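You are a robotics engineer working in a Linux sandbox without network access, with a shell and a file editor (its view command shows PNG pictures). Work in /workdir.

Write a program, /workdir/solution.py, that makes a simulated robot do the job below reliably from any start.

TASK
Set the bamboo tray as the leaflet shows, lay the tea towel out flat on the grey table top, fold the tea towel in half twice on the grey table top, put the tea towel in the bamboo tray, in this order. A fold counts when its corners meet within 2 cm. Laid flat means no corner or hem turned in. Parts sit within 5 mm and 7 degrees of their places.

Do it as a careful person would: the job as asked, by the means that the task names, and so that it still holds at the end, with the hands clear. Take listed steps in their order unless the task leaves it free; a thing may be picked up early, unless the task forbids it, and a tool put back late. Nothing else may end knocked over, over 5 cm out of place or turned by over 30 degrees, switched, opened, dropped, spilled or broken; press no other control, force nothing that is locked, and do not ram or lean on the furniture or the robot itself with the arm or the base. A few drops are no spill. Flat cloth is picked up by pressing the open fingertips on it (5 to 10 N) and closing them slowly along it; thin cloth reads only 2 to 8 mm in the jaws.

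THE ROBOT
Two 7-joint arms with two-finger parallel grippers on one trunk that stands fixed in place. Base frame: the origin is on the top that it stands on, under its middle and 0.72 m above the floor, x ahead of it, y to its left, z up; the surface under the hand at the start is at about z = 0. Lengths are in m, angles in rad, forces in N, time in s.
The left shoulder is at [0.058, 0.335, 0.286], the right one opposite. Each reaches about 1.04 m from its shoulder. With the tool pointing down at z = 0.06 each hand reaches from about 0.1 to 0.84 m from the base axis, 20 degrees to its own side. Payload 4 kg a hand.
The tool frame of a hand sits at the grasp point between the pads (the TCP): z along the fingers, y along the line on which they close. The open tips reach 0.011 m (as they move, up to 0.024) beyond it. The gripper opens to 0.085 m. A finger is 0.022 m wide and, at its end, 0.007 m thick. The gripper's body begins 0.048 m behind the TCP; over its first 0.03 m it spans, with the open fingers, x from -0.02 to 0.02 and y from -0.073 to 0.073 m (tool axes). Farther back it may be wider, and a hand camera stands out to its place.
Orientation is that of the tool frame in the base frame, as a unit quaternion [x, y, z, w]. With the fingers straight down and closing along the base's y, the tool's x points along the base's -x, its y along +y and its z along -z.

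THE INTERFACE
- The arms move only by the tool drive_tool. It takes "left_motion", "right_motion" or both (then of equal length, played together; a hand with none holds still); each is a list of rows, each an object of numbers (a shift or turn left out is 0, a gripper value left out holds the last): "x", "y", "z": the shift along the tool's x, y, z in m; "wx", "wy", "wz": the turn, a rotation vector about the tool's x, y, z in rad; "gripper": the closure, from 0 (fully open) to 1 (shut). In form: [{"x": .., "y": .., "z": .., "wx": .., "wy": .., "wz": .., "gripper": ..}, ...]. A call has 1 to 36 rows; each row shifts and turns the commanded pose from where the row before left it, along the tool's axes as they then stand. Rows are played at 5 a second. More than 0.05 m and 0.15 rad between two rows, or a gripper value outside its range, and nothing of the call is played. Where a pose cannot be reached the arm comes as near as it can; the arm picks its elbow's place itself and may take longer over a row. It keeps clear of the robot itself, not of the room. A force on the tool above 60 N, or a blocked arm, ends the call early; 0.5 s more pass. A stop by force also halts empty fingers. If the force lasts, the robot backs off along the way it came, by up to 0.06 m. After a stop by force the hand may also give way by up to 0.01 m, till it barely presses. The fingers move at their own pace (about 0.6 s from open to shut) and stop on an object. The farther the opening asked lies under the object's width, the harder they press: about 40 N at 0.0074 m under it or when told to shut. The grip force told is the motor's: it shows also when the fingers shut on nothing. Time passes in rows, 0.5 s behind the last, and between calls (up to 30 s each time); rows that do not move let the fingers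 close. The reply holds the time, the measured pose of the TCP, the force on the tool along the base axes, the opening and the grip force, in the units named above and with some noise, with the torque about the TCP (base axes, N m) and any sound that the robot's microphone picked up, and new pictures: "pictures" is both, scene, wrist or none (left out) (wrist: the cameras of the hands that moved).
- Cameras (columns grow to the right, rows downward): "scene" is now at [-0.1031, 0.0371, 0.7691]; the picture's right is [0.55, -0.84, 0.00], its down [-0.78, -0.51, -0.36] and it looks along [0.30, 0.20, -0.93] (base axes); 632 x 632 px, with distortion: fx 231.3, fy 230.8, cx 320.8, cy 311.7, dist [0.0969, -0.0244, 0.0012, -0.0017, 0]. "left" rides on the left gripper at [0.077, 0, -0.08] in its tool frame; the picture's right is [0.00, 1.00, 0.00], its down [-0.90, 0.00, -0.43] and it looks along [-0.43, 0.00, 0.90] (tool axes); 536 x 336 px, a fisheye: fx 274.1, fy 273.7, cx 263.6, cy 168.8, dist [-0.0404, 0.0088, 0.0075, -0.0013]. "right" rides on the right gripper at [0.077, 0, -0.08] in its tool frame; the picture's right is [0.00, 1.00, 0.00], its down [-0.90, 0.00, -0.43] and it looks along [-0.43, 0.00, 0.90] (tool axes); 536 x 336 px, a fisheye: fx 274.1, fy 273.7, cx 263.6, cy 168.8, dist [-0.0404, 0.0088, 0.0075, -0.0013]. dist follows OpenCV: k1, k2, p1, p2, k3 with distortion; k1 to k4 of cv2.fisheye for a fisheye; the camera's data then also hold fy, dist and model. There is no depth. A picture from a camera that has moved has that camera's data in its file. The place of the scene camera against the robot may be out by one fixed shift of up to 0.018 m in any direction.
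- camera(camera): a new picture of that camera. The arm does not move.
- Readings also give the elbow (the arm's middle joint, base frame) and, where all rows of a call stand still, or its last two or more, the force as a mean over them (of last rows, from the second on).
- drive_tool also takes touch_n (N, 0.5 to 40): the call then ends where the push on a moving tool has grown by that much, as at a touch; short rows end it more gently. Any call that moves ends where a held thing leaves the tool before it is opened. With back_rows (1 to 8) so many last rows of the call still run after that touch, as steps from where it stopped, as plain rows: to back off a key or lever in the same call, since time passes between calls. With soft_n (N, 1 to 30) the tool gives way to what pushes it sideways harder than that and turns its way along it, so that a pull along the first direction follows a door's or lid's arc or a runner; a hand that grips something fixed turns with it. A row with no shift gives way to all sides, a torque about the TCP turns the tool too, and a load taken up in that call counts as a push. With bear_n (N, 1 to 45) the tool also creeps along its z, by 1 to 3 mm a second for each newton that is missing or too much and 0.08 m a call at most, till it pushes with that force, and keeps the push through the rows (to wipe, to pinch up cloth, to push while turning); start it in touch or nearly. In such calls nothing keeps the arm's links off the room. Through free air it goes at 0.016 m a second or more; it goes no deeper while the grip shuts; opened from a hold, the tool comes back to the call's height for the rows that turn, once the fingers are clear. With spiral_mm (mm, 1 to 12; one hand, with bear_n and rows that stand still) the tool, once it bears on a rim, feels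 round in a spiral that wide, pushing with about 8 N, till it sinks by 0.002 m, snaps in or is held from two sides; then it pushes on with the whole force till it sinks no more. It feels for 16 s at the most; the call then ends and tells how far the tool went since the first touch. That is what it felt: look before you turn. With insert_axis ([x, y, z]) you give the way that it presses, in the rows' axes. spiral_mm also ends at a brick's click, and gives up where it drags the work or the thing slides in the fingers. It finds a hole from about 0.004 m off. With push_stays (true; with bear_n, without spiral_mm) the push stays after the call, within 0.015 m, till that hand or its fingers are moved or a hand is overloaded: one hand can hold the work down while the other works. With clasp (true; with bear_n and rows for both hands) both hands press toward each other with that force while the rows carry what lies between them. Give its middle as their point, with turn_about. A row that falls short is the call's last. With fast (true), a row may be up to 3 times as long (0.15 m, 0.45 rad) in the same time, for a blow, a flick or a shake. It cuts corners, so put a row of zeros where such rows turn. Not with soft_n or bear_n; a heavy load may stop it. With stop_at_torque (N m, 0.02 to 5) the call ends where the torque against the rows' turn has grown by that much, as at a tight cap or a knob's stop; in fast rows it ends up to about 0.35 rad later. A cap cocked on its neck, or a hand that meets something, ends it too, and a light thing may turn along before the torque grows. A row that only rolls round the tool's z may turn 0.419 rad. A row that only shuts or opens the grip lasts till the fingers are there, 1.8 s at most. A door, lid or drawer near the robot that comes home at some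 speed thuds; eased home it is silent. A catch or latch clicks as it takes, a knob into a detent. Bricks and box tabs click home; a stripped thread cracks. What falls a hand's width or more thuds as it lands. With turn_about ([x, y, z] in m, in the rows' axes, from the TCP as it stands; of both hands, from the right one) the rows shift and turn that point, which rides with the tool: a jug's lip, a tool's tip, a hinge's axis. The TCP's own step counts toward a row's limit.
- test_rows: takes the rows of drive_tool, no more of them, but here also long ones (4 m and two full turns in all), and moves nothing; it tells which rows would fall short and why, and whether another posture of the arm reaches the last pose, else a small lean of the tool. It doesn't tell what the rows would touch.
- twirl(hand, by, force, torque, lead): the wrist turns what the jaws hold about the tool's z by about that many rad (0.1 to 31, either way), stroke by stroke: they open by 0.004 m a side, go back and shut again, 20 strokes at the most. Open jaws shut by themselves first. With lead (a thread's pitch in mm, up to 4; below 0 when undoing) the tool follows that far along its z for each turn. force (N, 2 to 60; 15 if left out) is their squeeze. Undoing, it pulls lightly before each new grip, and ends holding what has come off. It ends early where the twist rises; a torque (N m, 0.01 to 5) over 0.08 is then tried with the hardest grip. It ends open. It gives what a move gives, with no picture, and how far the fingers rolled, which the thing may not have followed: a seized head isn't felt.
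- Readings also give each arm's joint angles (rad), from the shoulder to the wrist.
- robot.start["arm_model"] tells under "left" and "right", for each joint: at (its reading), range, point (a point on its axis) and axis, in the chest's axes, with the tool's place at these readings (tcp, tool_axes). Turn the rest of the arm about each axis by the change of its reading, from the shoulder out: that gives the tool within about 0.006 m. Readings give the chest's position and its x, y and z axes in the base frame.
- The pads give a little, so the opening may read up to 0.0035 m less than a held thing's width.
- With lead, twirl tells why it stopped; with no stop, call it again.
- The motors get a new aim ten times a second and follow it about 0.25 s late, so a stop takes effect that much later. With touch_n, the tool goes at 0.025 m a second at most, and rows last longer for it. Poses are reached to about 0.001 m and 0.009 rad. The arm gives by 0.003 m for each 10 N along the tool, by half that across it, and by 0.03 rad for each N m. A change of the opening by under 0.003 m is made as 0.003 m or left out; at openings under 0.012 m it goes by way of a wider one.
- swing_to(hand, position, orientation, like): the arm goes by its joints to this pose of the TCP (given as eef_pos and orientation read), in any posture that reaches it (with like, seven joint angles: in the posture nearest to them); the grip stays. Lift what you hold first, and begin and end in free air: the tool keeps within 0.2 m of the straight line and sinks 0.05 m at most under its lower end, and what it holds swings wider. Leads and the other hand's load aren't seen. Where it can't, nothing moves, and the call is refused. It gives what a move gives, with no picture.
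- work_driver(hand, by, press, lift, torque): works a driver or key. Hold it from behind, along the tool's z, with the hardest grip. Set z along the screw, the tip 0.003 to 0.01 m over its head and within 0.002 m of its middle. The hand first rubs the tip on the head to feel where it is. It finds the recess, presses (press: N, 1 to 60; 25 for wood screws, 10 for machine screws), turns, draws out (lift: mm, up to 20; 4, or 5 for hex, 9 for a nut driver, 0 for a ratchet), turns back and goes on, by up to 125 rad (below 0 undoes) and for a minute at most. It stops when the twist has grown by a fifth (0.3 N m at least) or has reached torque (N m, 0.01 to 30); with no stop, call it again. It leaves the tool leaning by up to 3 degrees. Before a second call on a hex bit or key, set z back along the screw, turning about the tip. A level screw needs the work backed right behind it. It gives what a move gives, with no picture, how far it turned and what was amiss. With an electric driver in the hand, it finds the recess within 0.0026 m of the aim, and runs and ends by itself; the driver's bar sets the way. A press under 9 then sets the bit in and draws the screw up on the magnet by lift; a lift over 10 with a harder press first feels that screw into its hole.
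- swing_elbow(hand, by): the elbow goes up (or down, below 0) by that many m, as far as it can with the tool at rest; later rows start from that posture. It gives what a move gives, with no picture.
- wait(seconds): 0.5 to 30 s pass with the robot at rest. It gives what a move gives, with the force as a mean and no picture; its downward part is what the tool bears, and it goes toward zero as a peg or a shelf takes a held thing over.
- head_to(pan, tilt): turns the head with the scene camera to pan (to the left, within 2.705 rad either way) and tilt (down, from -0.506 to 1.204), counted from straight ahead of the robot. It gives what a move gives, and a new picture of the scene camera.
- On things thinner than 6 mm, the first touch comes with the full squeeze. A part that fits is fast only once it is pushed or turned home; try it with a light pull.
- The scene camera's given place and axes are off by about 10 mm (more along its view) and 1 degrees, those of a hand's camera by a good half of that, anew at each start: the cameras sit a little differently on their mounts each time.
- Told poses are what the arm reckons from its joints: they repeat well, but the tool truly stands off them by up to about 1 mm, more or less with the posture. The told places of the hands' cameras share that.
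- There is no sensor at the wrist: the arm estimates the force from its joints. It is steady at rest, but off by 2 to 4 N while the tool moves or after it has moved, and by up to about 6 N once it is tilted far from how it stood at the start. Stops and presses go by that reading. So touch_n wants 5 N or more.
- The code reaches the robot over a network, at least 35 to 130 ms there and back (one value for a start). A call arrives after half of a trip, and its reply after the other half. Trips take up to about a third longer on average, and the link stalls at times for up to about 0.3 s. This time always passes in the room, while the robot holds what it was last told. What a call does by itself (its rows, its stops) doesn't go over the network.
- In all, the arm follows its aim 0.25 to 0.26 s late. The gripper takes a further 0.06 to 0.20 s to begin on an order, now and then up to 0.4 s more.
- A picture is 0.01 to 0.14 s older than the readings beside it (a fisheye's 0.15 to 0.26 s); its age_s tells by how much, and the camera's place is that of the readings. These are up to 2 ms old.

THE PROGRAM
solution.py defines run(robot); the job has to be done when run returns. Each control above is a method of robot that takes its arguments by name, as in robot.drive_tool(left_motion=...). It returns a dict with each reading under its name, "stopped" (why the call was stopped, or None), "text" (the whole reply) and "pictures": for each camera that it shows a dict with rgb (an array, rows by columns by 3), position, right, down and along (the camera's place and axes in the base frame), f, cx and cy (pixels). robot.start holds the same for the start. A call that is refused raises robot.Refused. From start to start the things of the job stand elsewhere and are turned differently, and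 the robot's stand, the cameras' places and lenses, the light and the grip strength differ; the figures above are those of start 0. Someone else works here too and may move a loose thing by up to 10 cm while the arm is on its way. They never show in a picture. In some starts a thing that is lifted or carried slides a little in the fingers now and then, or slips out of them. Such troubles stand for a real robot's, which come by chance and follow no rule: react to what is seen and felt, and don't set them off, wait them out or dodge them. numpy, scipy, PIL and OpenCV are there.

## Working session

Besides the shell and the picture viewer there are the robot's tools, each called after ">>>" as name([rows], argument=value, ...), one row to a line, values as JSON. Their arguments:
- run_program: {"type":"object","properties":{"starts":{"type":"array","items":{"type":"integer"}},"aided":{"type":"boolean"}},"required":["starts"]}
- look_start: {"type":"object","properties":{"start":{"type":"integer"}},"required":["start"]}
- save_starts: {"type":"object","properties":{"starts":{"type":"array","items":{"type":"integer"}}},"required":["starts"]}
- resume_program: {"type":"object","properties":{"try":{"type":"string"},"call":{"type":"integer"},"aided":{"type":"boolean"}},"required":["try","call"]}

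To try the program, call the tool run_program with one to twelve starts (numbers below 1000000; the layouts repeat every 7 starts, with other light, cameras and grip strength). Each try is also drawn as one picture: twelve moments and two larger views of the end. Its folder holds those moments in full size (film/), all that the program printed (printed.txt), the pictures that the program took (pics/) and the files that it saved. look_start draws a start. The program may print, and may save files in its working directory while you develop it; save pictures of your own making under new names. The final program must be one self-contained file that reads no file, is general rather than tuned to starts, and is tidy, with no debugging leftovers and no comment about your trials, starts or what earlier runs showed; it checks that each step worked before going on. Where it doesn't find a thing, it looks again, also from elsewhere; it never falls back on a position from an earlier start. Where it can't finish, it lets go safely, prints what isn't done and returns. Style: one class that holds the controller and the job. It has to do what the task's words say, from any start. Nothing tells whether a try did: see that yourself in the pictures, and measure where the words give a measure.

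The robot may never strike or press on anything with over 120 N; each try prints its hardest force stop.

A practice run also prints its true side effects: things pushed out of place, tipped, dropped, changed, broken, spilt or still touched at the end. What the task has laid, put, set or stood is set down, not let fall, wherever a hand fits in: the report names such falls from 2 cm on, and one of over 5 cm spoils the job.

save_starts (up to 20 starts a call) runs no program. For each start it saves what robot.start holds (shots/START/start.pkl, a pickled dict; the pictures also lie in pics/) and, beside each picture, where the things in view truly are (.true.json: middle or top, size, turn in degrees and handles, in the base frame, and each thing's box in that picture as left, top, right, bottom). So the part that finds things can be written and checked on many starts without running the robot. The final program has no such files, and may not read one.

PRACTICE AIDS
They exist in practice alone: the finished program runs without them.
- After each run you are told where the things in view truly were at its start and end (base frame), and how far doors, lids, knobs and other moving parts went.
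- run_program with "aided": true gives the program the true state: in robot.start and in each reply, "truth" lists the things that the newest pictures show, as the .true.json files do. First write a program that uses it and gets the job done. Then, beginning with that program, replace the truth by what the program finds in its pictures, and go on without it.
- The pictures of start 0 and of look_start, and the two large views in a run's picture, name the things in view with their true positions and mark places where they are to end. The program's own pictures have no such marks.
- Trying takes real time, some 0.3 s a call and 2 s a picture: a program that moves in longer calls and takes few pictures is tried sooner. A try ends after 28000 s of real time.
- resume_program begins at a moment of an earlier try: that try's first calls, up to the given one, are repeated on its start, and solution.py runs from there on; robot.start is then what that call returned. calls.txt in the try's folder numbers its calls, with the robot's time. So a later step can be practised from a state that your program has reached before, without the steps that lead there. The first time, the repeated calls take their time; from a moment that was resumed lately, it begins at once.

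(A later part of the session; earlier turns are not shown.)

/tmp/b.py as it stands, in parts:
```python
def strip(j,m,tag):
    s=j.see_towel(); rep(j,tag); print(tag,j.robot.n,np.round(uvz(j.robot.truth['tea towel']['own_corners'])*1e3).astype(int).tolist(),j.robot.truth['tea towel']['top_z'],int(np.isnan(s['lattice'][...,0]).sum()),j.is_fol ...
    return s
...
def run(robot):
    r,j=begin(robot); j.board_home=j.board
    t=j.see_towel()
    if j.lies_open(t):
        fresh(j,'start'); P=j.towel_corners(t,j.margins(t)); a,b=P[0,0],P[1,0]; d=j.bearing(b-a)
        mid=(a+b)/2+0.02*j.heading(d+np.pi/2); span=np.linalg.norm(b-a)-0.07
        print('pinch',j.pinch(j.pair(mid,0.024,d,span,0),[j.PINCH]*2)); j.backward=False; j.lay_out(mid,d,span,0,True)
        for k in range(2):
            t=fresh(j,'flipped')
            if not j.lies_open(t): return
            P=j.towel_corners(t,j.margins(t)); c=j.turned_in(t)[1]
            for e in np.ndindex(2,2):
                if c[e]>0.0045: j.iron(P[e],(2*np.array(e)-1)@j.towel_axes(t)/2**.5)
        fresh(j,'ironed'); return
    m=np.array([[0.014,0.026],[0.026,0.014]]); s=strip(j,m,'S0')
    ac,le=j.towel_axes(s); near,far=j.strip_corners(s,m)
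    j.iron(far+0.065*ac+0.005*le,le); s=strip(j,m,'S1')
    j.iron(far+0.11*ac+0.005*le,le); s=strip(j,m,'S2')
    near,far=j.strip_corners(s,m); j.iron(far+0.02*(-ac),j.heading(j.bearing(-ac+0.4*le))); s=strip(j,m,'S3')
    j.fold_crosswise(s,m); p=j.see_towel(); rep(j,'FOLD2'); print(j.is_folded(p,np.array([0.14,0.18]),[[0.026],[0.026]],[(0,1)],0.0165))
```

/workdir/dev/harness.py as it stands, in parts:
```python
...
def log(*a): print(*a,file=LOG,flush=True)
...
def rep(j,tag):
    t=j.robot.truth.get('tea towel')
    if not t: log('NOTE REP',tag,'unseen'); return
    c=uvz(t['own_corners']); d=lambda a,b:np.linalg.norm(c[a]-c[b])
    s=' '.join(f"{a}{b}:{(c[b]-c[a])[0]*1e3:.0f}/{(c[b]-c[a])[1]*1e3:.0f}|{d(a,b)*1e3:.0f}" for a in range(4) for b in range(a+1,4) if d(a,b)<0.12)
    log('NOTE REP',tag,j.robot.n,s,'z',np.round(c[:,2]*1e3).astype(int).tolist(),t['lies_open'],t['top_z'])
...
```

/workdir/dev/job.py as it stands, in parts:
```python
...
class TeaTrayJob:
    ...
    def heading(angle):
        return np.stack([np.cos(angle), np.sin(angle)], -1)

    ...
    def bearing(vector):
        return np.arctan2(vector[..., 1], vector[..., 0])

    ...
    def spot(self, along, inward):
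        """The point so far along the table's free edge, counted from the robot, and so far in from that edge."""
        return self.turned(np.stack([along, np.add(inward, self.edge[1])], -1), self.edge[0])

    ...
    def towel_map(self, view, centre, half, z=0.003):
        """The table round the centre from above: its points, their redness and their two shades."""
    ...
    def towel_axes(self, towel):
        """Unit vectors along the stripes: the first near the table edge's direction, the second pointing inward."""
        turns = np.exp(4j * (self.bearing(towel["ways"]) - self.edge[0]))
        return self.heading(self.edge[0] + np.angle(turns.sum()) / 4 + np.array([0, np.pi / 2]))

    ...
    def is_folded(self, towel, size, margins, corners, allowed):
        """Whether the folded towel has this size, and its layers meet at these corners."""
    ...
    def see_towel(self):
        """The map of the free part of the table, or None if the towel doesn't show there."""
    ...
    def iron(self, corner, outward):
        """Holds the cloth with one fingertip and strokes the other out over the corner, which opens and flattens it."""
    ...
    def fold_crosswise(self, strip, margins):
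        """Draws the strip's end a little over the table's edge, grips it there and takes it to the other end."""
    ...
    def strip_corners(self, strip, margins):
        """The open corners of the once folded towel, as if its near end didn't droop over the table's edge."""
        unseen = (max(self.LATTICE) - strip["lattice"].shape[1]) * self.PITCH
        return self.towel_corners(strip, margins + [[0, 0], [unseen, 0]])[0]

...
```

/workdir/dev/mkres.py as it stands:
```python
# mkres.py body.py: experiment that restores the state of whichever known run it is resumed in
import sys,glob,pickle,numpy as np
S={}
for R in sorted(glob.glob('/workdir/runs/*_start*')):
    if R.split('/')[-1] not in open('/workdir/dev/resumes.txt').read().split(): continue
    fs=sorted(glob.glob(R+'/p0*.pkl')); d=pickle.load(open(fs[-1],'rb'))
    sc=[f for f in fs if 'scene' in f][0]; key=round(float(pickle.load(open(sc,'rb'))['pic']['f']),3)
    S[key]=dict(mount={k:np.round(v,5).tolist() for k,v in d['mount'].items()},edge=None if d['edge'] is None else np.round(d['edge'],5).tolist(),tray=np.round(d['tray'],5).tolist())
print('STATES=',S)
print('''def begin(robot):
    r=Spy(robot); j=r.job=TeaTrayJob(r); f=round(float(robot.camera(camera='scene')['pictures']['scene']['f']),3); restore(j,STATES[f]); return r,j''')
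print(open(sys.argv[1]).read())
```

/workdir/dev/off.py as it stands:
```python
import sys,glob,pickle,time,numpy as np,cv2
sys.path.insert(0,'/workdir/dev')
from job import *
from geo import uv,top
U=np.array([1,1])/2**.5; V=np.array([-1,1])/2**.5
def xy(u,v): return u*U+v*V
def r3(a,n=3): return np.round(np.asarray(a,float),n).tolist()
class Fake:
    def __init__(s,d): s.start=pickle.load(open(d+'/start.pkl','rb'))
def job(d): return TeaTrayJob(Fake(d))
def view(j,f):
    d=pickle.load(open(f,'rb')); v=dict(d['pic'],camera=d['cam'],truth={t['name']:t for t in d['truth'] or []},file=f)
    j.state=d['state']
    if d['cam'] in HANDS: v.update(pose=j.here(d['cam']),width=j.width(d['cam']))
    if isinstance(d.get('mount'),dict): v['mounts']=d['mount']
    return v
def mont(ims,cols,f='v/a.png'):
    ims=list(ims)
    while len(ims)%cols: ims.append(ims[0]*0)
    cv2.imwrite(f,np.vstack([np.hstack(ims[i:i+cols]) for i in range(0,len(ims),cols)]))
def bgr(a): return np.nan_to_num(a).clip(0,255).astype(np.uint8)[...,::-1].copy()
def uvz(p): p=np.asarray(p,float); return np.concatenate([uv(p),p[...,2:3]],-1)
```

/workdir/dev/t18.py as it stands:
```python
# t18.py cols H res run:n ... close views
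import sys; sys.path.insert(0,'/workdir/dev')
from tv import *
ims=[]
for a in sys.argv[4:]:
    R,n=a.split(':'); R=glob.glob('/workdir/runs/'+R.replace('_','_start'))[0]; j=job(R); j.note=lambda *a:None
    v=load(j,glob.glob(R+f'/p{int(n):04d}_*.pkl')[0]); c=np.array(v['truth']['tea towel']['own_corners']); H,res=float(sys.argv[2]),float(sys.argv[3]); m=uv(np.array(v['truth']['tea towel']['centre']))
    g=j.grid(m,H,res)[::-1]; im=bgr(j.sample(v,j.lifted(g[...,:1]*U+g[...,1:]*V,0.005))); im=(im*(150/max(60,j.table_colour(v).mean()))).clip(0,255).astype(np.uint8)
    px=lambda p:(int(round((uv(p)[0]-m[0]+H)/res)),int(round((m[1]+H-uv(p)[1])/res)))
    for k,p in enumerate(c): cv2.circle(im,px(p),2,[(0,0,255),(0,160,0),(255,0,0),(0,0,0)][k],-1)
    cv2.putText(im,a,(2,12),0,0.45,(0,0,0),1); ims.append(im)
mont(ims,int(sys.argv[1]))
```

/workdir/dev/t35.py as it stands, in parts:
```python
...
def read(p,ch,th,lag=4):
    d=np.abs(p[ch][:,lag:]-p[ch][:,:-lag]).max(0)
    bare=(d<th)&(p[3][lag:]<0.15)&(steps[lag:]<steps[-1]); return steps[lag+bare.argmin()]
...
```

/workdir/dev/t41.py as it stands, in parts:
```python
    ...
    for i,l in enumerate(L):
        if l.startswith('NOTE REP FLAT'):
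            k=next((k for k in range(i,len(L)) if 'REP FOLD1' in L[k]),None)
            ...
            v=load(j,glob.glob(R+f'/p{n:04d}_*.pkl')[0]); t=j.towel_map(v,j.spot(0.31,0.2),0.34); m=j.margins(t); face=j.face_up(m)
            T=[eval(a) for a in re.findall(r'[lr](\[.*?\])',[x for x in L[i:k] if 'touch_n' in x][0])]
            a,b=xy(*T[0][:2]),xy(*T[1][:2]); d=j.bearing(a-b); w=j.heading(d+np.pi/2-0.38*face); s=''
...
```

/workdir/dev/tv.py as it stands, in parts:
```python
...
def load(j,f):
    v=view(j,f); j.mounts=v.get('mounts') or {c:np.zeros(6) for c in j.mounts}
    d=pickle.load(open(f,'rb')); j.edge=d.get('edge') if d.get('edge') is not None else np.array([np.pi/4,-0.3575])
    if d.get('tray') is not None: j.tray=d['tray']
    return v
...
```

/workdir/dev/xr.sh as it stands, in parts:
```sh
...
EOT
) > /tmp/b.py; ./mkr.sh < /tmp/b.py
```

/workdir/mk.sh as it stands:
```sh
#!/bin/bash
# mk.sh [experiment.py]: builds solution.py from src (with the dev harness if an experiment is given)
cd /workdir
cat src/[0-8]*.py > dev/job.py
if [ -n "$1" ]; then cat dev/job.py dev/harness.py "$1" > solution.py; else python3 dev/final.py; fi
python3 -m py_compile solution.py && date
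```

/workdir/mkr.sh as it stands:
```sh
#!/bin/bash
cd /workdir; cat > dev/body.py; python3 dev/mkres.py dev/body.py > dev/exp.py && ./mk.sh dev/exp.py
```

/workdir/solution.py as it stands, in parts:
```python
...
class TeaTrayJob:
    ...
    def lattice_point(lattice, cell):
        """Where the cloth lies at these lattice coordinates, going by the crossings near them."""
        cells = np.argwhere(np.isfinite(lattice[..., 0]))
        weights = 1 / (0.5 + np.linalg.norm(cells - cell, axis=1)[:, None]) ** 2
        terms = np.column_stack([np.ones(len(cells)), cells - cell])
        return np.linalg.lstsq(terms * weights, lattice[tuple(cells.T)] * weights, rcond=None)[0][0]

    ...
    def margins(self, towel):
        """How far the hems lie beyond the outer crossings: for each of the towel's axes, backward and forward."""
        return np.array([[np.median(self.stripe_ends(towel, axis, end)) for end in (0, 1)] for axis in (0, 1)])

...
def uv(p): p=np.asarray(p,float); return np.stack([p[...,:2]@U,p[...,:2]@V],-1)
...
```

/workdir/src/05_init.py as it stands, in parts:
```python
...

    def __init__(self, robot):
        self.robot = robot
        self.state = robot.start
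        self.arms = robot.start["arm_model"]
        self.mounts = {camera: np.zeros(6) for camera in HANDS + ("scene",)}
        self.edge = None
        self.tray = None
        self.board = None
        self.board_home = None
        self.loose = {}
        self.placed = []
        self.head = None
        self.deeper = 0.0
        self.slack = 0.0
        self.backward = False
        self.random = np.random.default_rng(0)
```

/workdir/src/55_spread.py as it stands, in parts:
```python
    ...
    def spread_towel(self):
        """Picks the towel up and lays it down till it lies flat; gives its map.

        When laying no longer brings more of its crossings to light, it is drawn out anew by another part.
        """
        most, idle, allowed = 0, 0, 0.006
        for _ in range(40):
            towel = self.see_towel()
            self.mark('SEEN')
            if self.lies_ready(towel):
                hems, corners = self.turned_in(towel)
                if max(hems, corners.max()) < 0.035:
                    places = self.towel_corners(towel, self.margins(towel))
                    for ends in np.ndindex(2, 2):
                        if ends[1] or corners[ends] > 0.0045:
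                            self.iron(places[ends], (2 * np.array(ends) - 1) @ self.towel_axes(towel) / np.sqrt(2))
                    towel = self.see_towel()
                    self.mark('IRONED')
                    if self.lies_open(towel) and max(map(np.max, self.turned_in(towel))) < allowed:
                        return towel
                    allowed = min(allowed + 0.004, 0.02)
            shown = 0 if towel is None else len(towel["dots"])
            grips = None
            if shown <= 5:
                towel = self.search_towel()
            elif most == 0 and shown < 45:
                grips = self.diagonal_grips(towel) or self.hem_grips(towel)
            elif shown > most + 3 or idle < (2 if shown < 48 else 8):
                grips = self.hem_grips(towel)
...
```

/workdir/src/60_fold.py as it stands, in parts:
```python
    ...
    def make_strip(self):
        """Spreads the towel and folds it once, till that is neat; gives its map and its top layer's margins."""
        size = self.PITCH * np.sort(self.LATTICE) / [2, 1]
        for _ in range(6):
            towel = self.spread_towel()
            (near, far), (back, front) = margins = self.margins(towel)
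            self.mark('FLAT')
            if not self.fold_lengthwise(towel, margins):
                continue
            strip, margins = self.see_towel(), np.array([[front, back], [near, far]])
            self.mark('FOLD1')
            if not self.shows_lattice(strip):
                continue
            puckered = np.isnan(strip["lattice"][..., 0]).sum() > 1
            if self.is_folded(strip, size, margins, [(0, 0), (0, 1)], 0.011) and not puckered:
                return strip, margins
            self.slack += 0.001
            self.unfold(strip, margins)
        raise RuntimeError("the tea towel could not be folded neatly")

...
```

View /workdir/v/a.png

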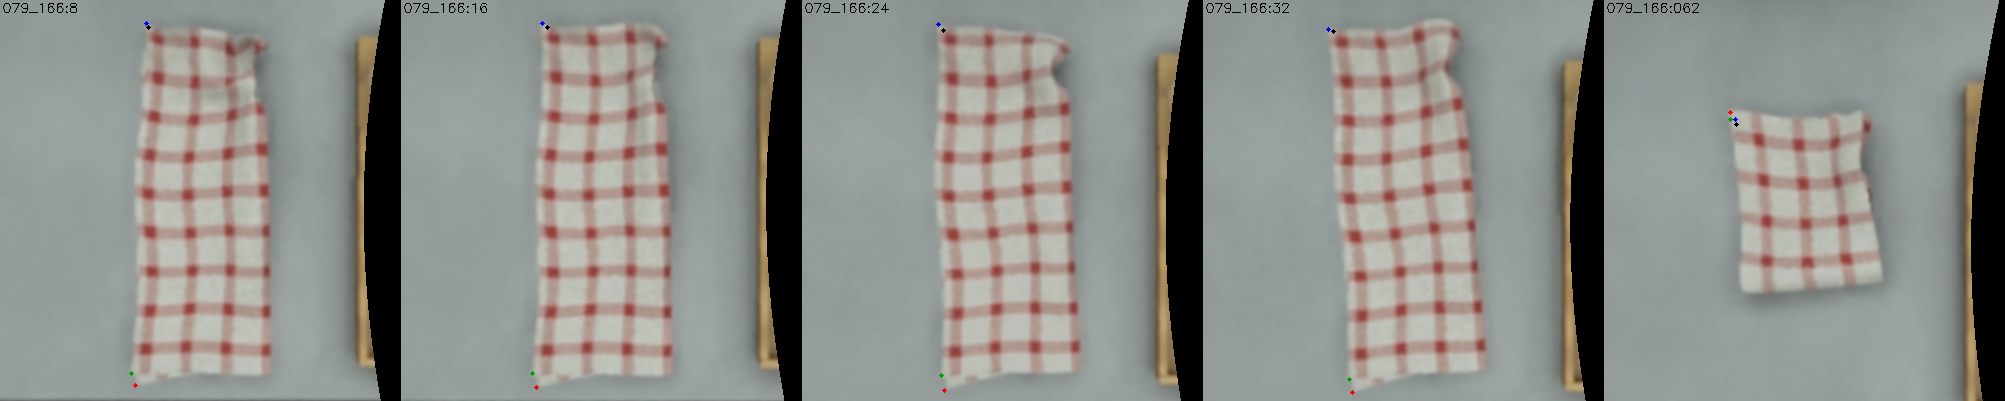

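```bash
cd /workdir; python3 - <<'E'
s=open('/tmp/b.py').read()
a=s.index("    ac,le=j.towel_axes(s)")
s=s[:a]+'''    for k in range(2):
        ac,le=j.towel_axes(s); near,far=j.strip_corners(s,m); j.iron(far+0.012*(-ac),j.heading(j.bearing(-ac+0.6*le))); s=strip(j,m,'S1')
        if k==0: j.iron(far+0.05*ac+0.005*le,le); s=strip(j,m,'S2')
    j.fold_crosswise(s,m); p=j.see_towel(); rep(j,'FOLD2'); print(j.is_folded(p,np.array([0.14,0.18]),[[0.026],[0.026]],[(0,1)],0.0165))
'''
open('/tmp/b.py','w').write(s)
E
./mkr.sh < /tmp/b.py; cat > dev/t43.py <<'E'
import sys,re; sys.path.insert(0,'/workdir/dev')
from tv import *
for R in sorted(sum([glob.glob('runs/'+a+'*') for a in sys.argv[1:]],[])):
    L=open(R+'/log.txt').read().split('\n')
    for k,l in enumerate(L):
        if l.startswith('NOTE REP FOLD1'):
            n=int(l.split()[3]); j=job(R); j.note=lambda *a:None
            v=load(j,glob.glob(R+f'/p{n:04d}_*.pkl')[0]); t=j.towel_map(v,j.spot(0.31,0.2),0.34); N=np.argwhere(np.isnan(t['lattice'][...,0])).tolist()
            d=max([int(x) for x in re.findall(r'\|(\d+)',l)]+[0])
            if N or d>15: print(R[5:],l[15:50],L[k+1][14:],N)
E
python3 dev/t43.py 062 066 070 077 078
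```

```text
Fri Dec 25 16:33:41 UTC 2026
062_start114 278 01:0/-3|9 23:-7/1|18 z [1, 10,  [9.0, -7.0] [0.0, 0.0, -4.0, -1.0] [4.0, 9.0] []
062_start117 299 01:4/4|6 23:-2/-9|17 z [5, 1, 6 [4.0, -6.0] [4.0, 0.0, -1.0, 0.0] [3.0, 9.0] []
062_start118 277 01:23/-4|26 23:4/1|13 z [3, 14, [14.0, -8.0] [11.0, -1.0, -2.0, 0.0] [4.0, 9.0] [[3, 0]]
062_start121 388 01:2/9|13 23:1/-13|19 z [16, 7, [7.0, -6.0] [3.0, 5.0, -1.0, 6.0] [3.0, 9.0] []
066_start122 282 01:-1/0|11 23:18/-15|26 z [1, 1 [4.0, -6.0] 4.0 [4.0, 9.0] []
066_start124 315 01:16/5|25 23:4/1|5 z [6, 25, 1 [5.0, -7.0] 5.0 [4.0, 9.0] []
070_start137 379 01:11/-4|12 23:33/16|36 z [18,  [18.0, 3.0] 9.0 [3.0, 9.0] []
070_start138 281 01:0/11|17 23:-20/-8|23 z [1, 1 [0.0, -11.0] 12.0 [4.0, 9.0] [[1, 8], [2, 8], [3, 7], [3, 8]]
070_start145 281 01:7/4|13 23:59/-36|69 z [1, 11 [4.0, -12.0] 8.0 [4.0, 9.0] [[1, 8], [3, 0]]
077_start146 353 01:14/8|17 23:-2/-16|17 z [5, 2 [17.0, -6.0] 7.0 [4.0, 9.0] [[3, 8]]
077_start151 368 01:17/-13|24 23:8/16|18 z [7, 1 [10.0, 1.0] 8.0 [4.0, 9.0] []
077_start155 317 01:-1/11|14 23:-19/-8|22 z [1,  [-3.0, -12.0] 16.0 [4.0, 9.0] [[1, 8], [2, 7], [2, 8], [3, 7], [3, 8]]
078_start166 307 01:-4/13|16 23:1/-4|5 z [1, 9,  [-3.0, -18.0] 0.0 [4.0, 9.0] [[2, 7], [3, 7], [3, 8]]
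```

>>> resume_program(try="077_start155", call=317, aided=true)

```text
start 155: the program ran to its end; ended at 720 s after 63 calls; force stops 0; side effects: none; picture: runs/080_start155/film.png
truly, at the start (base frame, m): brewing cup middle [0.396, 0.122, 0.037], turned 40.0 degrees; steel infuser middle [0.274, 0.019, 0.032], turned 40.0 degrees; china lid middle [0.396, 0.014, 0.021], turned 40.0 degrees; tasting bowl middle [0.327, -0.044, 0.027], turned 40.0 degrees; sample jar middle [0.459, 0.064, 0.032], turned 40.0 degrees; sand timer middle [0.332, 0.074, 0.042], turned 40.0 degrees; tea towel middle [0.588, 0.655, 0.017], its own corners [[0.648, 0.542, 0.001], [0.746, 0.611, 0.001], [0.558, 0.821, 0.001], [0.446, 0.727, 0.001]], 43% lying open; grey table top top [0.235, 0.289, 0.0], turned -135.0 degrees; bamboo tray top [0.589, 0.309, 0.006], turned 45.0 degrees; short parts board middle [0.361, 0.04, 0.003], turned 40.0 degrees; tasting leaflet middle [0.227, 0.585, 0.133], turned 46.0 degrees; bamboo tray middle [0.56, 0.338, 0.012], turned 45.0 degrees
truly, at the end (base frame, m): brewing cup middle [0.414, 0.353, 0.037], turned 68.0 degrees; steel infuser middle [0.413, 0.352, 0.052], turned 90.0 degrees; china lid middle [0.414, 0.351, 0.086], turned 69.0 degrees; tasting bowl middle [0.469, 0.408, 0.027], turned 69.0 degrees; sample jar middle [0.517, 0.457, 0.032], turned 69.0 degrees; sand timer middle [0.554, 0.494, 0.042], turned 69.0 degrees; tea towel middle [0.326, 0.144, 0.008], its own corners [[0.296, 0.033, 0.004], [0.211, 0.194, 0.003], [0.222, 0.164, 0.003], [0.218, 0.153, 0.001]], 29% lying open; grey table top top [0.235, 0.289, 0.0], turned -135.0 degrees; bamboo tray top [0.589, 0.309, 0.006], turned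 45.0 degrees; bamboo tray middle [0.56, 0.338, 0.012], turned 45.0 degrees; tasting leaflet middle [0.227, 0.585, 0.133], turned 46.0 degrees
S0 8 [[279, -343, 1], [279, -332, 10], [304, 24, 8], [285, 16, 1]] 0.035 5 False
S1 16 [[281, -339, 1], [279, -329, 10], [289, 29, 7], [267, 22, 1]] 0.035 5 False
S2 24 [[284, -333, 1], [283, -322, 10], [283, 30, 8], [268, 26, 1]] 0.035 3 False
S1 32 [[286, -327, 1], [284, -316, 10], [268, 39, 7], [254, 33, 1]] 0.037 3 False
False
```

>>> resume_program(try="078_start166", call=515, aided=true)

```text
start 166: the program ran to its end; ended at 1309 s after 51 calls; force stops 0; side effects: none; picture: runs/081_start166/film.png
truly, at the start (base frame, m): brewing cup middle [0.388, 0.118, 0.037], turned 35.0 degrees; steel infuser middle [0.258, 0.025, 0.032], turned 35.0 degrees; china lid middle [0.379, 0.01, 0.021], turned 35.0 degrees; tasting bowl middle [0.306, -0.042, 0.027], turned 35.0 degrees; sample jar middle [0.446, 0.054, 0.032], turned 35.0 degrees; sand timer middle [0.32, 0.075, 0.042], turned 35.0 degrees; tea towel middle [0.588, 0.655, 0.017], its own corners [[0.648, 0.542, 0.001], [0.746, 0.611, 0.001], [0.558, 0.821, 0.001], [0.446, 0.727, 0.001]], 43% lying open; grey table top top [0.235, 0.289, 0.0], turned -135.0 degrees; bamboo tray top [0.589, 0.309, 0.006], turned 45.0 degrees; tasting leaflet middle [0.223, 0.575, 0.133], turned 53.0 degrees; short parts board middle [0.346, 0.039, 0.003], turned 35.0 degrees; bamboo tray middle [0.56, 0.338, 0.012], turned 45.0 degrees
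truly, at the end (base frame, m): brewing cup middle [0.414, 0.351, 0.037], turned 63.0 degrees; steel infuser middle [0.415, 0.35, 0.052], turned 83.0 degrees; china lid middle [0.416, 0.349, 0.086], turned 64.0 degrees; tasting bowl middle [0.469, 0.407, 0.027], turned 66.0 degrees; sample jar middle [0.519, 0.455, 0.032], turned 63.0 degrees; sand timer middle [0.556, 0.492, 0.042], turned 64.0 degrees; tea towel middle [0.311, 0.132, 0.002], its own corners [[0.279, -0.102, 0.001], [0.105, 0.095, 0.022], [0.337, 0.352, 0.011], [0.497, 0.157, 0.009]], 100% lying open; grey table top top [0.235, 0.289, 0.0], turned -135.0 degrees; bamboo tray top [0.59, 0.306, 0.006], turned 45.0 degrees; bamboo tray middle [0.561, 0.336, 0.012], turned 45.0 degrees; tasting leaflet middle [0.223, 0.575, 0.133], turned 53.0 degrees
start 8 0:-3/-5/z5 1:43/-3/z1 2:2/-1/z12 3:44/-3/z1 seen 14 [ 0.  0.  1. 15.] True
pinch True
flipped 26 0:-3/5/z1 1:42/-2/z6 2:18/-5/z22 3:39/3/z13 seen 26 [ 0. 17. 12.  5.] True
flipped 42 0:-4/5/z1 1:17/-5/z21 2:4/-3/z10 3:35/1/z10 seen 18 [ 0.  8. -2.  3.] True
ironed 50 0:-3/5/z1 1:18/-5/z22 2:4/-3/z11 3:36/1/z9 seen 17 [ 0.  8. 10.  3.] True
```

```bash
cd /workdir; python3 dev/t18.py 4 0.22 0.0009 081_166:8 081_166:26 081_166:42 081_166:50 080_155:8 080_155:32 080_155:$(ls runs/080_start155/p*right.pkl | tail -2 | head -1 | sed 's/.*p0//; s/_.*//') 080_155:$(ls runs/080_start155/p*right.pkl | tail -1 | sed 's/.*p0//; s/_.*//'); grep "NOTE" runs/080_start155/log.txt | tail -9; grep -A9 "NOTE cross" runs/080_start155/log.txt | cut -c1-200
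```

```text
NOTE REP S1 32 01:-2/11|14 23:-14/-6|16 z [1, 10, 7, 1] 0.5 0.037
NOTE X folded [-6.0, -20.0] 9.0 [4.0, 9.0]
NOTE cross [0.2844, -0.0225] [0.2709, 0.3268] [0.3424, -0.0202]
NOTE felt -0.0014
NOTE REP SUB held1 52 12:-11/34|37 13:-25/31|48 23:-14/-3|22 z [4, 27, 17, 1] 0.28 0.043
NOTE REP SUB open1 54 12:-4/33|36 13:-16/28|36 23:-12/-5|13 z [3, 18, 3, 1] 0.28 0.042
NOTE REP SUB comb1 56 12:-11/-26|30 13:-22/-32|41 23:-11/-6|13 z [4, 15, 5, 1] 0.29 0.044
NOTE REP FOLD2 62 12:-13/-29|32 13:-24/-34|42 23:-11/-5|12 z [4, 3, 3, 1] 0.29 0.042
NOTE X folded [35.0, 19.0] 9.0 [4.0, 3.0]
NOTE cross [0.2844, -0.0225] [0.2709, 0.3268] [0.3424, -0.0202]
42 drive_tool t682/81  r[0.3511, -0.1609, 0.4045] w0.0852 F[1.5, -0.9, 0.8] q[0.9, 0.7, -0.2, 0.6, 0.1, 1.9, -0.3] 
43 drive_tool t687/83  r[0.3432, -0.428, 0.0231] w0.0504 F[1.6, 1.3, 0.4] q[0.0, 1.8, -0.8, 0.2, -0.2, 2.0, 0.6]  right hand out of reach, approached as far as the arm can: row 16 (row 16: joint 6 at 
44 drive_tool t689/86  r[0.3423, -0.3809, 0.0076] w0.0504 F[0.8, 0.5, -0.1] q[-0.0, 1.8, -0.8, 0.5, -0.2, 1.8, 0.6] 
45 drive_tool t690/88 {'touch_n': 7} r[0.342, -0.3785, 0.0073] w0.0504 F[2.0, -1.0, 0.2] q[-0.0, 1.7, -0.8, 0.5, -0.2, 1.8, 0.6] stopped in row 5 (right hand): the force on the tool changed by as much
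NOTE felt -0.0014
46 drive_tool t691/90  r[0.3416, -0.3794, 0.0064] w0.0504 F[1.8, 0.5, 0.8] q[0.0, 1.8, -0.8, 0.5, -0.2, 1.9, 0.6] 
47 drive_tool t693/94  r[0.3438, -0.3895, 0.0074] w0.0024 F[1.4, 0.3, 3.2] q[0.0, 1.8, -0.8, 0.4, -0.2, 1.9, 0.6] 
48 drive_tool t694/96  r[0.3437, -0.3894, 0.0073] w0.0024 F[1.6, 0.2, 3.3] q[0.0, 1.8, -0.8, 0.4, -0.2, 1.9, 0.6] 
49 drive_tool t695/98  r[0.3424, -0.3892, 0.0176] w0.0024 F[1.8, 0.4, 1.3] q[-0.0, 1.7, -0.8, 0.4, -0.2, 1.9, 0.6] 
```

View /workdir/v/a.png

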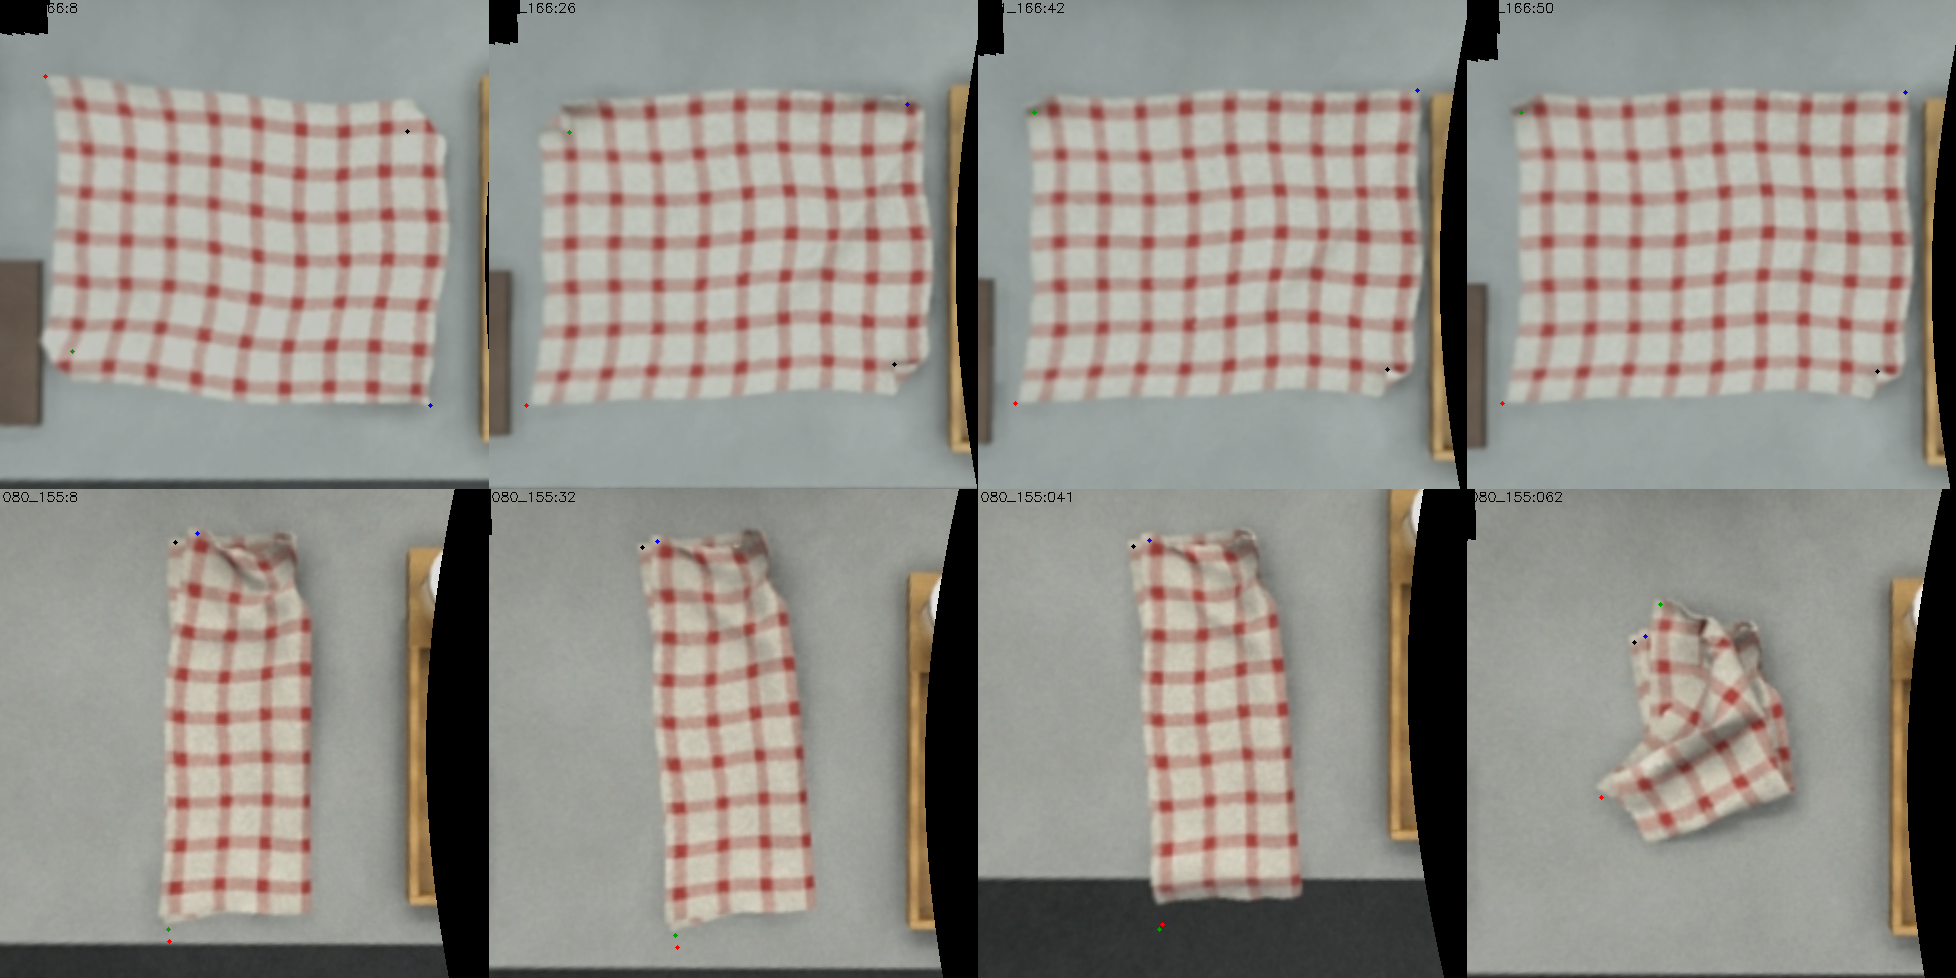

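```bash
cd /workdir; cat > dev/t44.py <<'E'
import re,glob,sys
for R in sorted(sum([glob.glob('runs/'+a+'*') for a in sys.argv[1:]],[])):
    L=open(R+'/log.txt').read().split('\n'); out=[]
    for i,l in enumerate(L):
        if l.startswith('NOTE felt'):
            w=[re.search(r' w([0-9.]+)',x).group(1) for x in L[i+2:i+5] if ' w0' in x]; e=next((x for x in L[i:] if re.match('NOTE REP (FOLD2|STOWED)',x)),'')
            out.append(f"{l[10:]} {' '.join(w)} -> {len(re.findall(r'[|]',e))}:{max([int(x) for x in re.findall(r'[|](\d+)',e)]+[0])}")
    if out: print(R[5:],' | '.join(out))
E
python3 dev/t44.py 066 070 077 078 079 080
```

```text
066_start122 -0.0003 0.0023 0.0023 0.0023 -> 6:26 | -0.0003 0.0044 0.0044 0.0039 -> 6:22
066_start123 0.0 0.0024 0.0024 0.0024 -> 6:10 | -0.0 0.0041 0.0041 0.0041 -> 6:12
066_start124 0.0006 0.0025 0.0025 0.0025 -> 6:29 | 0.0007 0.0043 0.0043 0.0043 -> 6:31
066_start125 -0.0006 0.0027 0.0027 0.0027 -> 6:9 | -0.0006 0.0061 0.0061 0.0057 -> 6:9
066_start126 0.0003 0.0023 0.0023 0.0023 -> 6:5 | -0.0002 0.0046 0.0046 0.0046 -> 6:6
066_start127 0.0006 0.0023 0.0023 0.0023 -> 6:13 | 0.0004 0.0043 0.0043 0.0043 -> 6:15
066_start128 0.0013 0.003 0.003 0.003 -> 6:16 | -0.0006 0.0044 0.0044 0.0044 -> 6:42
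066_start129 -0.0001 0.0024 0.0024 0.0024 -> 6:15 | -0.0002 0.0039 0.0039 0.0039 -> 6:11
066_start131 -0.0003 0.0024 0.0024 0.0024 -> 6:18 | -0.0003 0.0056 0.0056 0.0053 -> 6:21
066_start132 -0.0009 0.0024 0.0024 0.0024 -> 6:12 | -0.0004 0.0052 0.0052 0.0048 -> 6:13
066_start133 -0.0017 0.0024 0.0024 0.0024 -> 6:13 | -0.002 0.0044 0.0044 0.0044 -> 6:9
070_start139 0.0014 0.0023 0.0023 0.0023 -> 6:15 | 0.0012 0.0039 0.0039 0.0039 -> 6:19
070_start140 0.0 0.0024 0.0024 0.0024 -> 6:11 | -0.0001 0.004 0.004 0.004 -> 6:13
070_start141 -0.0003 0.0022 0.0022 0.0022 -> 6:11 | -0.0005 0.0044 0.0044 0.0044 -> 6:14
070_start142 -0.0003 0.0025 0.0025 0.0025 -> 6:10 | -0.0006 0.0045 0.0045 0.0045 -> 6:14
070_start143 0.0002 0.0022 0.0022 0.0022 -> 6:9 | 0.0012 0.0063 0.0063 0.0044 -> 6:10
070_start144 -0.0003 0.0023 0.0023 0.0023 -> 6:14 | -0.0008 0.004 0.004 0.004 -> 6:12
070_start145 -0.0009 0.0025 0.0025 0.0025 -> 6:76 | -0.0006 0.0047 0.0047 0.0043 -> 6:79
077_start147 -0.0003 0.0023 0.0023 0.0023 -> 6:18 | -0.0008 0.004 0.004 0.004 -> 6:15
077_start148 0.0004 0.0024 0.0024 0.0024 -> 6:11 | 0.0002 0.0044 0.0044 0.004 -> 6:12
077_start149 -0.0006 0.0024 0.0024 0.0024 -> 6:9 | -0.0006 0.0053 0.0053 0.0048 -> 6:12
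077_start150 0.0002 0.0023 0.0023 0.0023 -> 6:21 | 0.0011 0.0061 0.0061 0.004 -> 6:27
077_start151 -0.001 0.0017 0.0017 0.0017 -> 3:33
077_start152 0.0021 0.0023 0.0023 0.0023 -> 6:13 | 0.0015 0.0043 0.0043 0.004 -> 6:18
077_start153 -0.0011 0.0024 0.0024 0.0024 -> 6:11 | -0.0012 0.0056 0.0044 0.004 -> 6:9
077_start154 0.0009 0.0025 0.0025 0.0025 -> 6:10 | 0.0014 0.0048 0.0048 0.0045 -> 6:13
077_start156 0.0008 0.0024 0.0024 0.0024 -> 6:8 | 0.0003 0.004 0.004 0.004 -> 6:14
077_start157 0.0007 0.0025 0.0025 0.0025 -> 6:12 | 0.0006 0.004 0.004 0.004 -> 6:14
078_start158 -0.0002 0.0023 0.0023 0.0023 -> 6:12 | -0.0003 0.0043 0.0043 0.0043 -> 6:9
078_start159 0.0004 0.0027 0.0027 0.0027 -> 6:7 | 0.0002 0.0049 0.0049 0.0043 -> 6:11
078_start160 0.0002 0.0023 0.0023 0.0023 -> 6:8 | 0.0012 0.0068 0.0068 0.004 -> 6:10
078_start161 -0.0003 0.0025 0.0025 0.0025 -> 6:9 | -0.0005 0.0051 0.0051 0.0051 -> 6:10
078_start162 -0.0001 0.0025 0.0025 0.0025 -> 6:13 | -0.0003 0.004 0.004 0.004 -> 6:12
078_start163 0.0003 0.0023 0.0023 0.0023 -> 6:11 | 0.0 0.0039 0.0039 0.0039 -> 6:17
078_start164 -0.0009 0.0024 0.0024 0.0024 -> 6:12 | -0.0014 0.004 0.004 0.004 -> 6:15
078_start165 0.0001 0.0027 0.0027 0.0027 -> 6:13 | 0.0001 0.0043 0.0043 0.0043 -> 6:14
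078_start167 0.0001 0.0024 0.0024 0.0024 -> 6:8 | -0.0002 0.004 0.004 0.004 -> 6:13
078_start168 -0.001 0.0024 0.0024 0.0024 -> 6:15 | -0.0007 0.004 0.004 0.004 -> 6:19
078_start169 0.0003 0.0025 0.0025 0.0025 -> 6:5 | 0.0004 0.004 0.004 0.004 -> 6:9
079_start166 -0.0 0.0027 0.0027 0.0027 -> 6:19
080_start155 -0.0014 0.0024 0.0024 0.0024 -> 3:42
```

```bash
cd /workdir; tail -3 runs/078_start166/log.txt | cut -c1-80; cat > /tmp/e.py <<'E'
import sys; sys.path.insert(0,'dev')
from sub import *
rep('src/60_fold.py','puckered = np.isnan(strip["lattice"][..., 0]).sum() > 1','puckered = np.isnan(strip["lattice"][:2]).any()')
rep('src/55_spread.py','        for _ in range(40):\n','        while self.state["time_s"] < self.PATIENCE:\n','min(allowed + 0.004, 0.02)','min(allowed + 0.003, 0.012)')
rep('src/05_init.py','''
    def __init__''','''    # After so many seconds of work the towel isn't laid out again.
    PATIENCE = 2000

    def __init__''')
E
python3 /tmp/e.py; ./mk.sh; sed -n 18,70p solution.py; grep -n "note\|mark" solution.py; awk 'length>120' solution.py; wc solution.py; cp solution.py dev/final_1712.py; rm -rf dev/src_1712; cp -r src dev/src_1712
cat > dev/t45.py <<'E'
import sys,re; sys.path.insert(0,'/workdir/dev')
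from tv import *
for R in sorted(glob.glob('runs/078*')):
    L=open(R+'/log.txt').read().split('\n'); l=next(l for l in L if l.startswith('NOTE REP FLAT')); n=int(l.split()[3]); j=job(R); j.note=lambda *a:None
    v=load(j,glob.glob(R+f'/p{n:04d}_*.pkl')[0]); t=j.towel_map(v,j.spot(0.3,0.2),0.34); m=j.margins(t); k=L.index(l)
    first=j.PITCH/2-0.006*np.sign(np.diff(m).ravel()); P=[uv(j.lattice_point(t['lattice'],(p-first)/j.PITCH)) for p in j.CREASE[::-1]]
    T=[eval(a)[:2] for a in re.findall(r'[lr](\[.*?\])',[x for x in L[k:] if 'touch_n' in x][0])]
    print(R[-3:],np.round((np.array(P)-T)*1e3,1).tolist())
E
python3 dev/t45.py
```

```text
NOTE near timer [0.0013, -0.0013] 0.528
634 drive_tool t1481/2256  l[0.6801, -0.0228, 0.3303] w0.0853 F[-3.7, 0.1, -0.2]
NOTE X done 1480.6
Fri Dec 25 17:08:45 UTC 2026

class TeaTrayJob:
    WRIST = 0.31

    # The tray in its own axes: half sides, heights, and the wells from the largest to the smallest.
    TRAY = np.array([0.13, 0.16])
    RIM, BLOCK, FLOOR = 0.024, 0.018, 0.006
    WELLS = np.array([[-0.0931, 0.1155], [-0.0143, 0.1155], [0.0534, 0.1155], [0.1063, 0.1155]])
    WELL_RADII = (0.0288, 0.0208, 0.0167, 0.0116)
    RECESS = np.array([0.0, -0.041])
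    BOARD = np.array([0.115, 0.075])

    # The parts in the leaflet's order. A part is known by the circles (rings) that it shows at the
    # height rim; it is gripped with the fingertips depth below its top, and ends with its foot at seat.
    PARTS = {
        "cup": dict(height=0.062, rim=0.062, rings=(0.0283, 0.024), grip=0.055, depth=0.03, well=0, seat=0.006),
        "infuser": dict(height=0.052, rim=0.052, rings=(0.029, 0.0272), grip=0.058, depth=0.013, well=0, seat=0.026,
                        into="cup"),
        "lid": dict(height=0.029, rim=0.011, rings=(0.0293,), grip=0.0156, depth=0.014, well=0, seat=0.071,
                    into="infuser"),
        "bowl": dict(height=0.042, rim=0.042, rings=(0.029, 0.026), grip=0.0565, depth=0.018, well=1, seat=0.006,
                     tint=(-1.0, 2.0, -1.0)),
        "jar": dict(height=0.052, rim=0.051, rings=(0.015,), grip=0.031, depth=0.026, well=2, seat=0.006),
        "timer": dict(height=0.072, rim=0.072, rings=(0.0108,), grip=0.022, depth=0.028, well=3, seat=0.006,
                      tint=(-0.5, 0.0, 0.5)),
    }

    # The towel's stripes cross in a lattice of this pitch and count, and run on to a hem by one of these margins.
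    PITCH, LATTICE, MARGINS = 0.04, (9, 7), np.array([0.0145, 0.026])
    # Where the hands pinch it for the first fold, measured on the cloth from its near right corner.
    CREASE = np.array([[0.0225, 0.1443], [0.3285, 0.1445]])
    # The pixel of the towel's maps, and the openings for a pinch at a hem and for one amid the cloth.
    PIXEL, PINCH, WIDE = 0.002, 0.038, 0.055
    # After so many seconds of work the towel isn't laid out again.
    PATIENCE = 2000

    def __init__(self, robot):
        self.robot = robot
        self.state = robot.start
        self.arms = robot.start["arm_model"]
        self.mounts = {camera: np.zeros(6) for camera in HANDS + ("scene",)}
        self.edge = None
        self.tray = None
        self.board = None
        self.board_home = None
        self.loose = {}
        self.placed = []
        self.head = None
        self.deeper = 0.0
        self.slack = 0.0
        self.backward = False
        self.random = np.random.default_rng(0)

 1575  9769 87133 solution.py
158 [[2.5, 0.1], [-0.2, 0.7]]
159 [[2.8, -1.1], [1.1, -0.1]]
160 [[4.5, -2.3], [-1.5, -2.1]]
161 [[3.6, -0.9], [1.0, 0.0]]
162 [[5.4, -2.7], [-1.1, -0.3]]
163 [[4.2, -0.7], [-0.3, -0.2]]
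164 [[4.1, -1.5], [-1.6, 0.4]]
165 [[-4.4, -3.0], [-13.7, 0.0]]
166 [[6.4, -3.3], [-2.7, -0.7]]
167 [[2.2, -0.7], [-1.8, -0.2]]
168 [[6.2, -3.3], [-0.4, 0.4]]
169 [[2.9, -1.9], [-0.4, -0.8]]
```

```bash
cd /workdir; sed -i 's/CREASE = np.array(.*/CREASE = np.array([[0.023, 0.1445], [0.327, 0.1445]])/' src/05_init.py; ./mk.sh; cp solution.py dev/final_1712.py; rm -rf dev/src_1712; cp -r src dev/src_1712; grep -n CREASE solution.py
```

```text
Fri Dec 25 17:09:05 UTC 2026
48:    CREASE = np.array([[0.023, 0.1445], [0.327, 0.1445]])
1318:        right, left = (self.lattice_point(towel["lattice"], (place - first) / self.PITCH) for place in self.CREASE)
```

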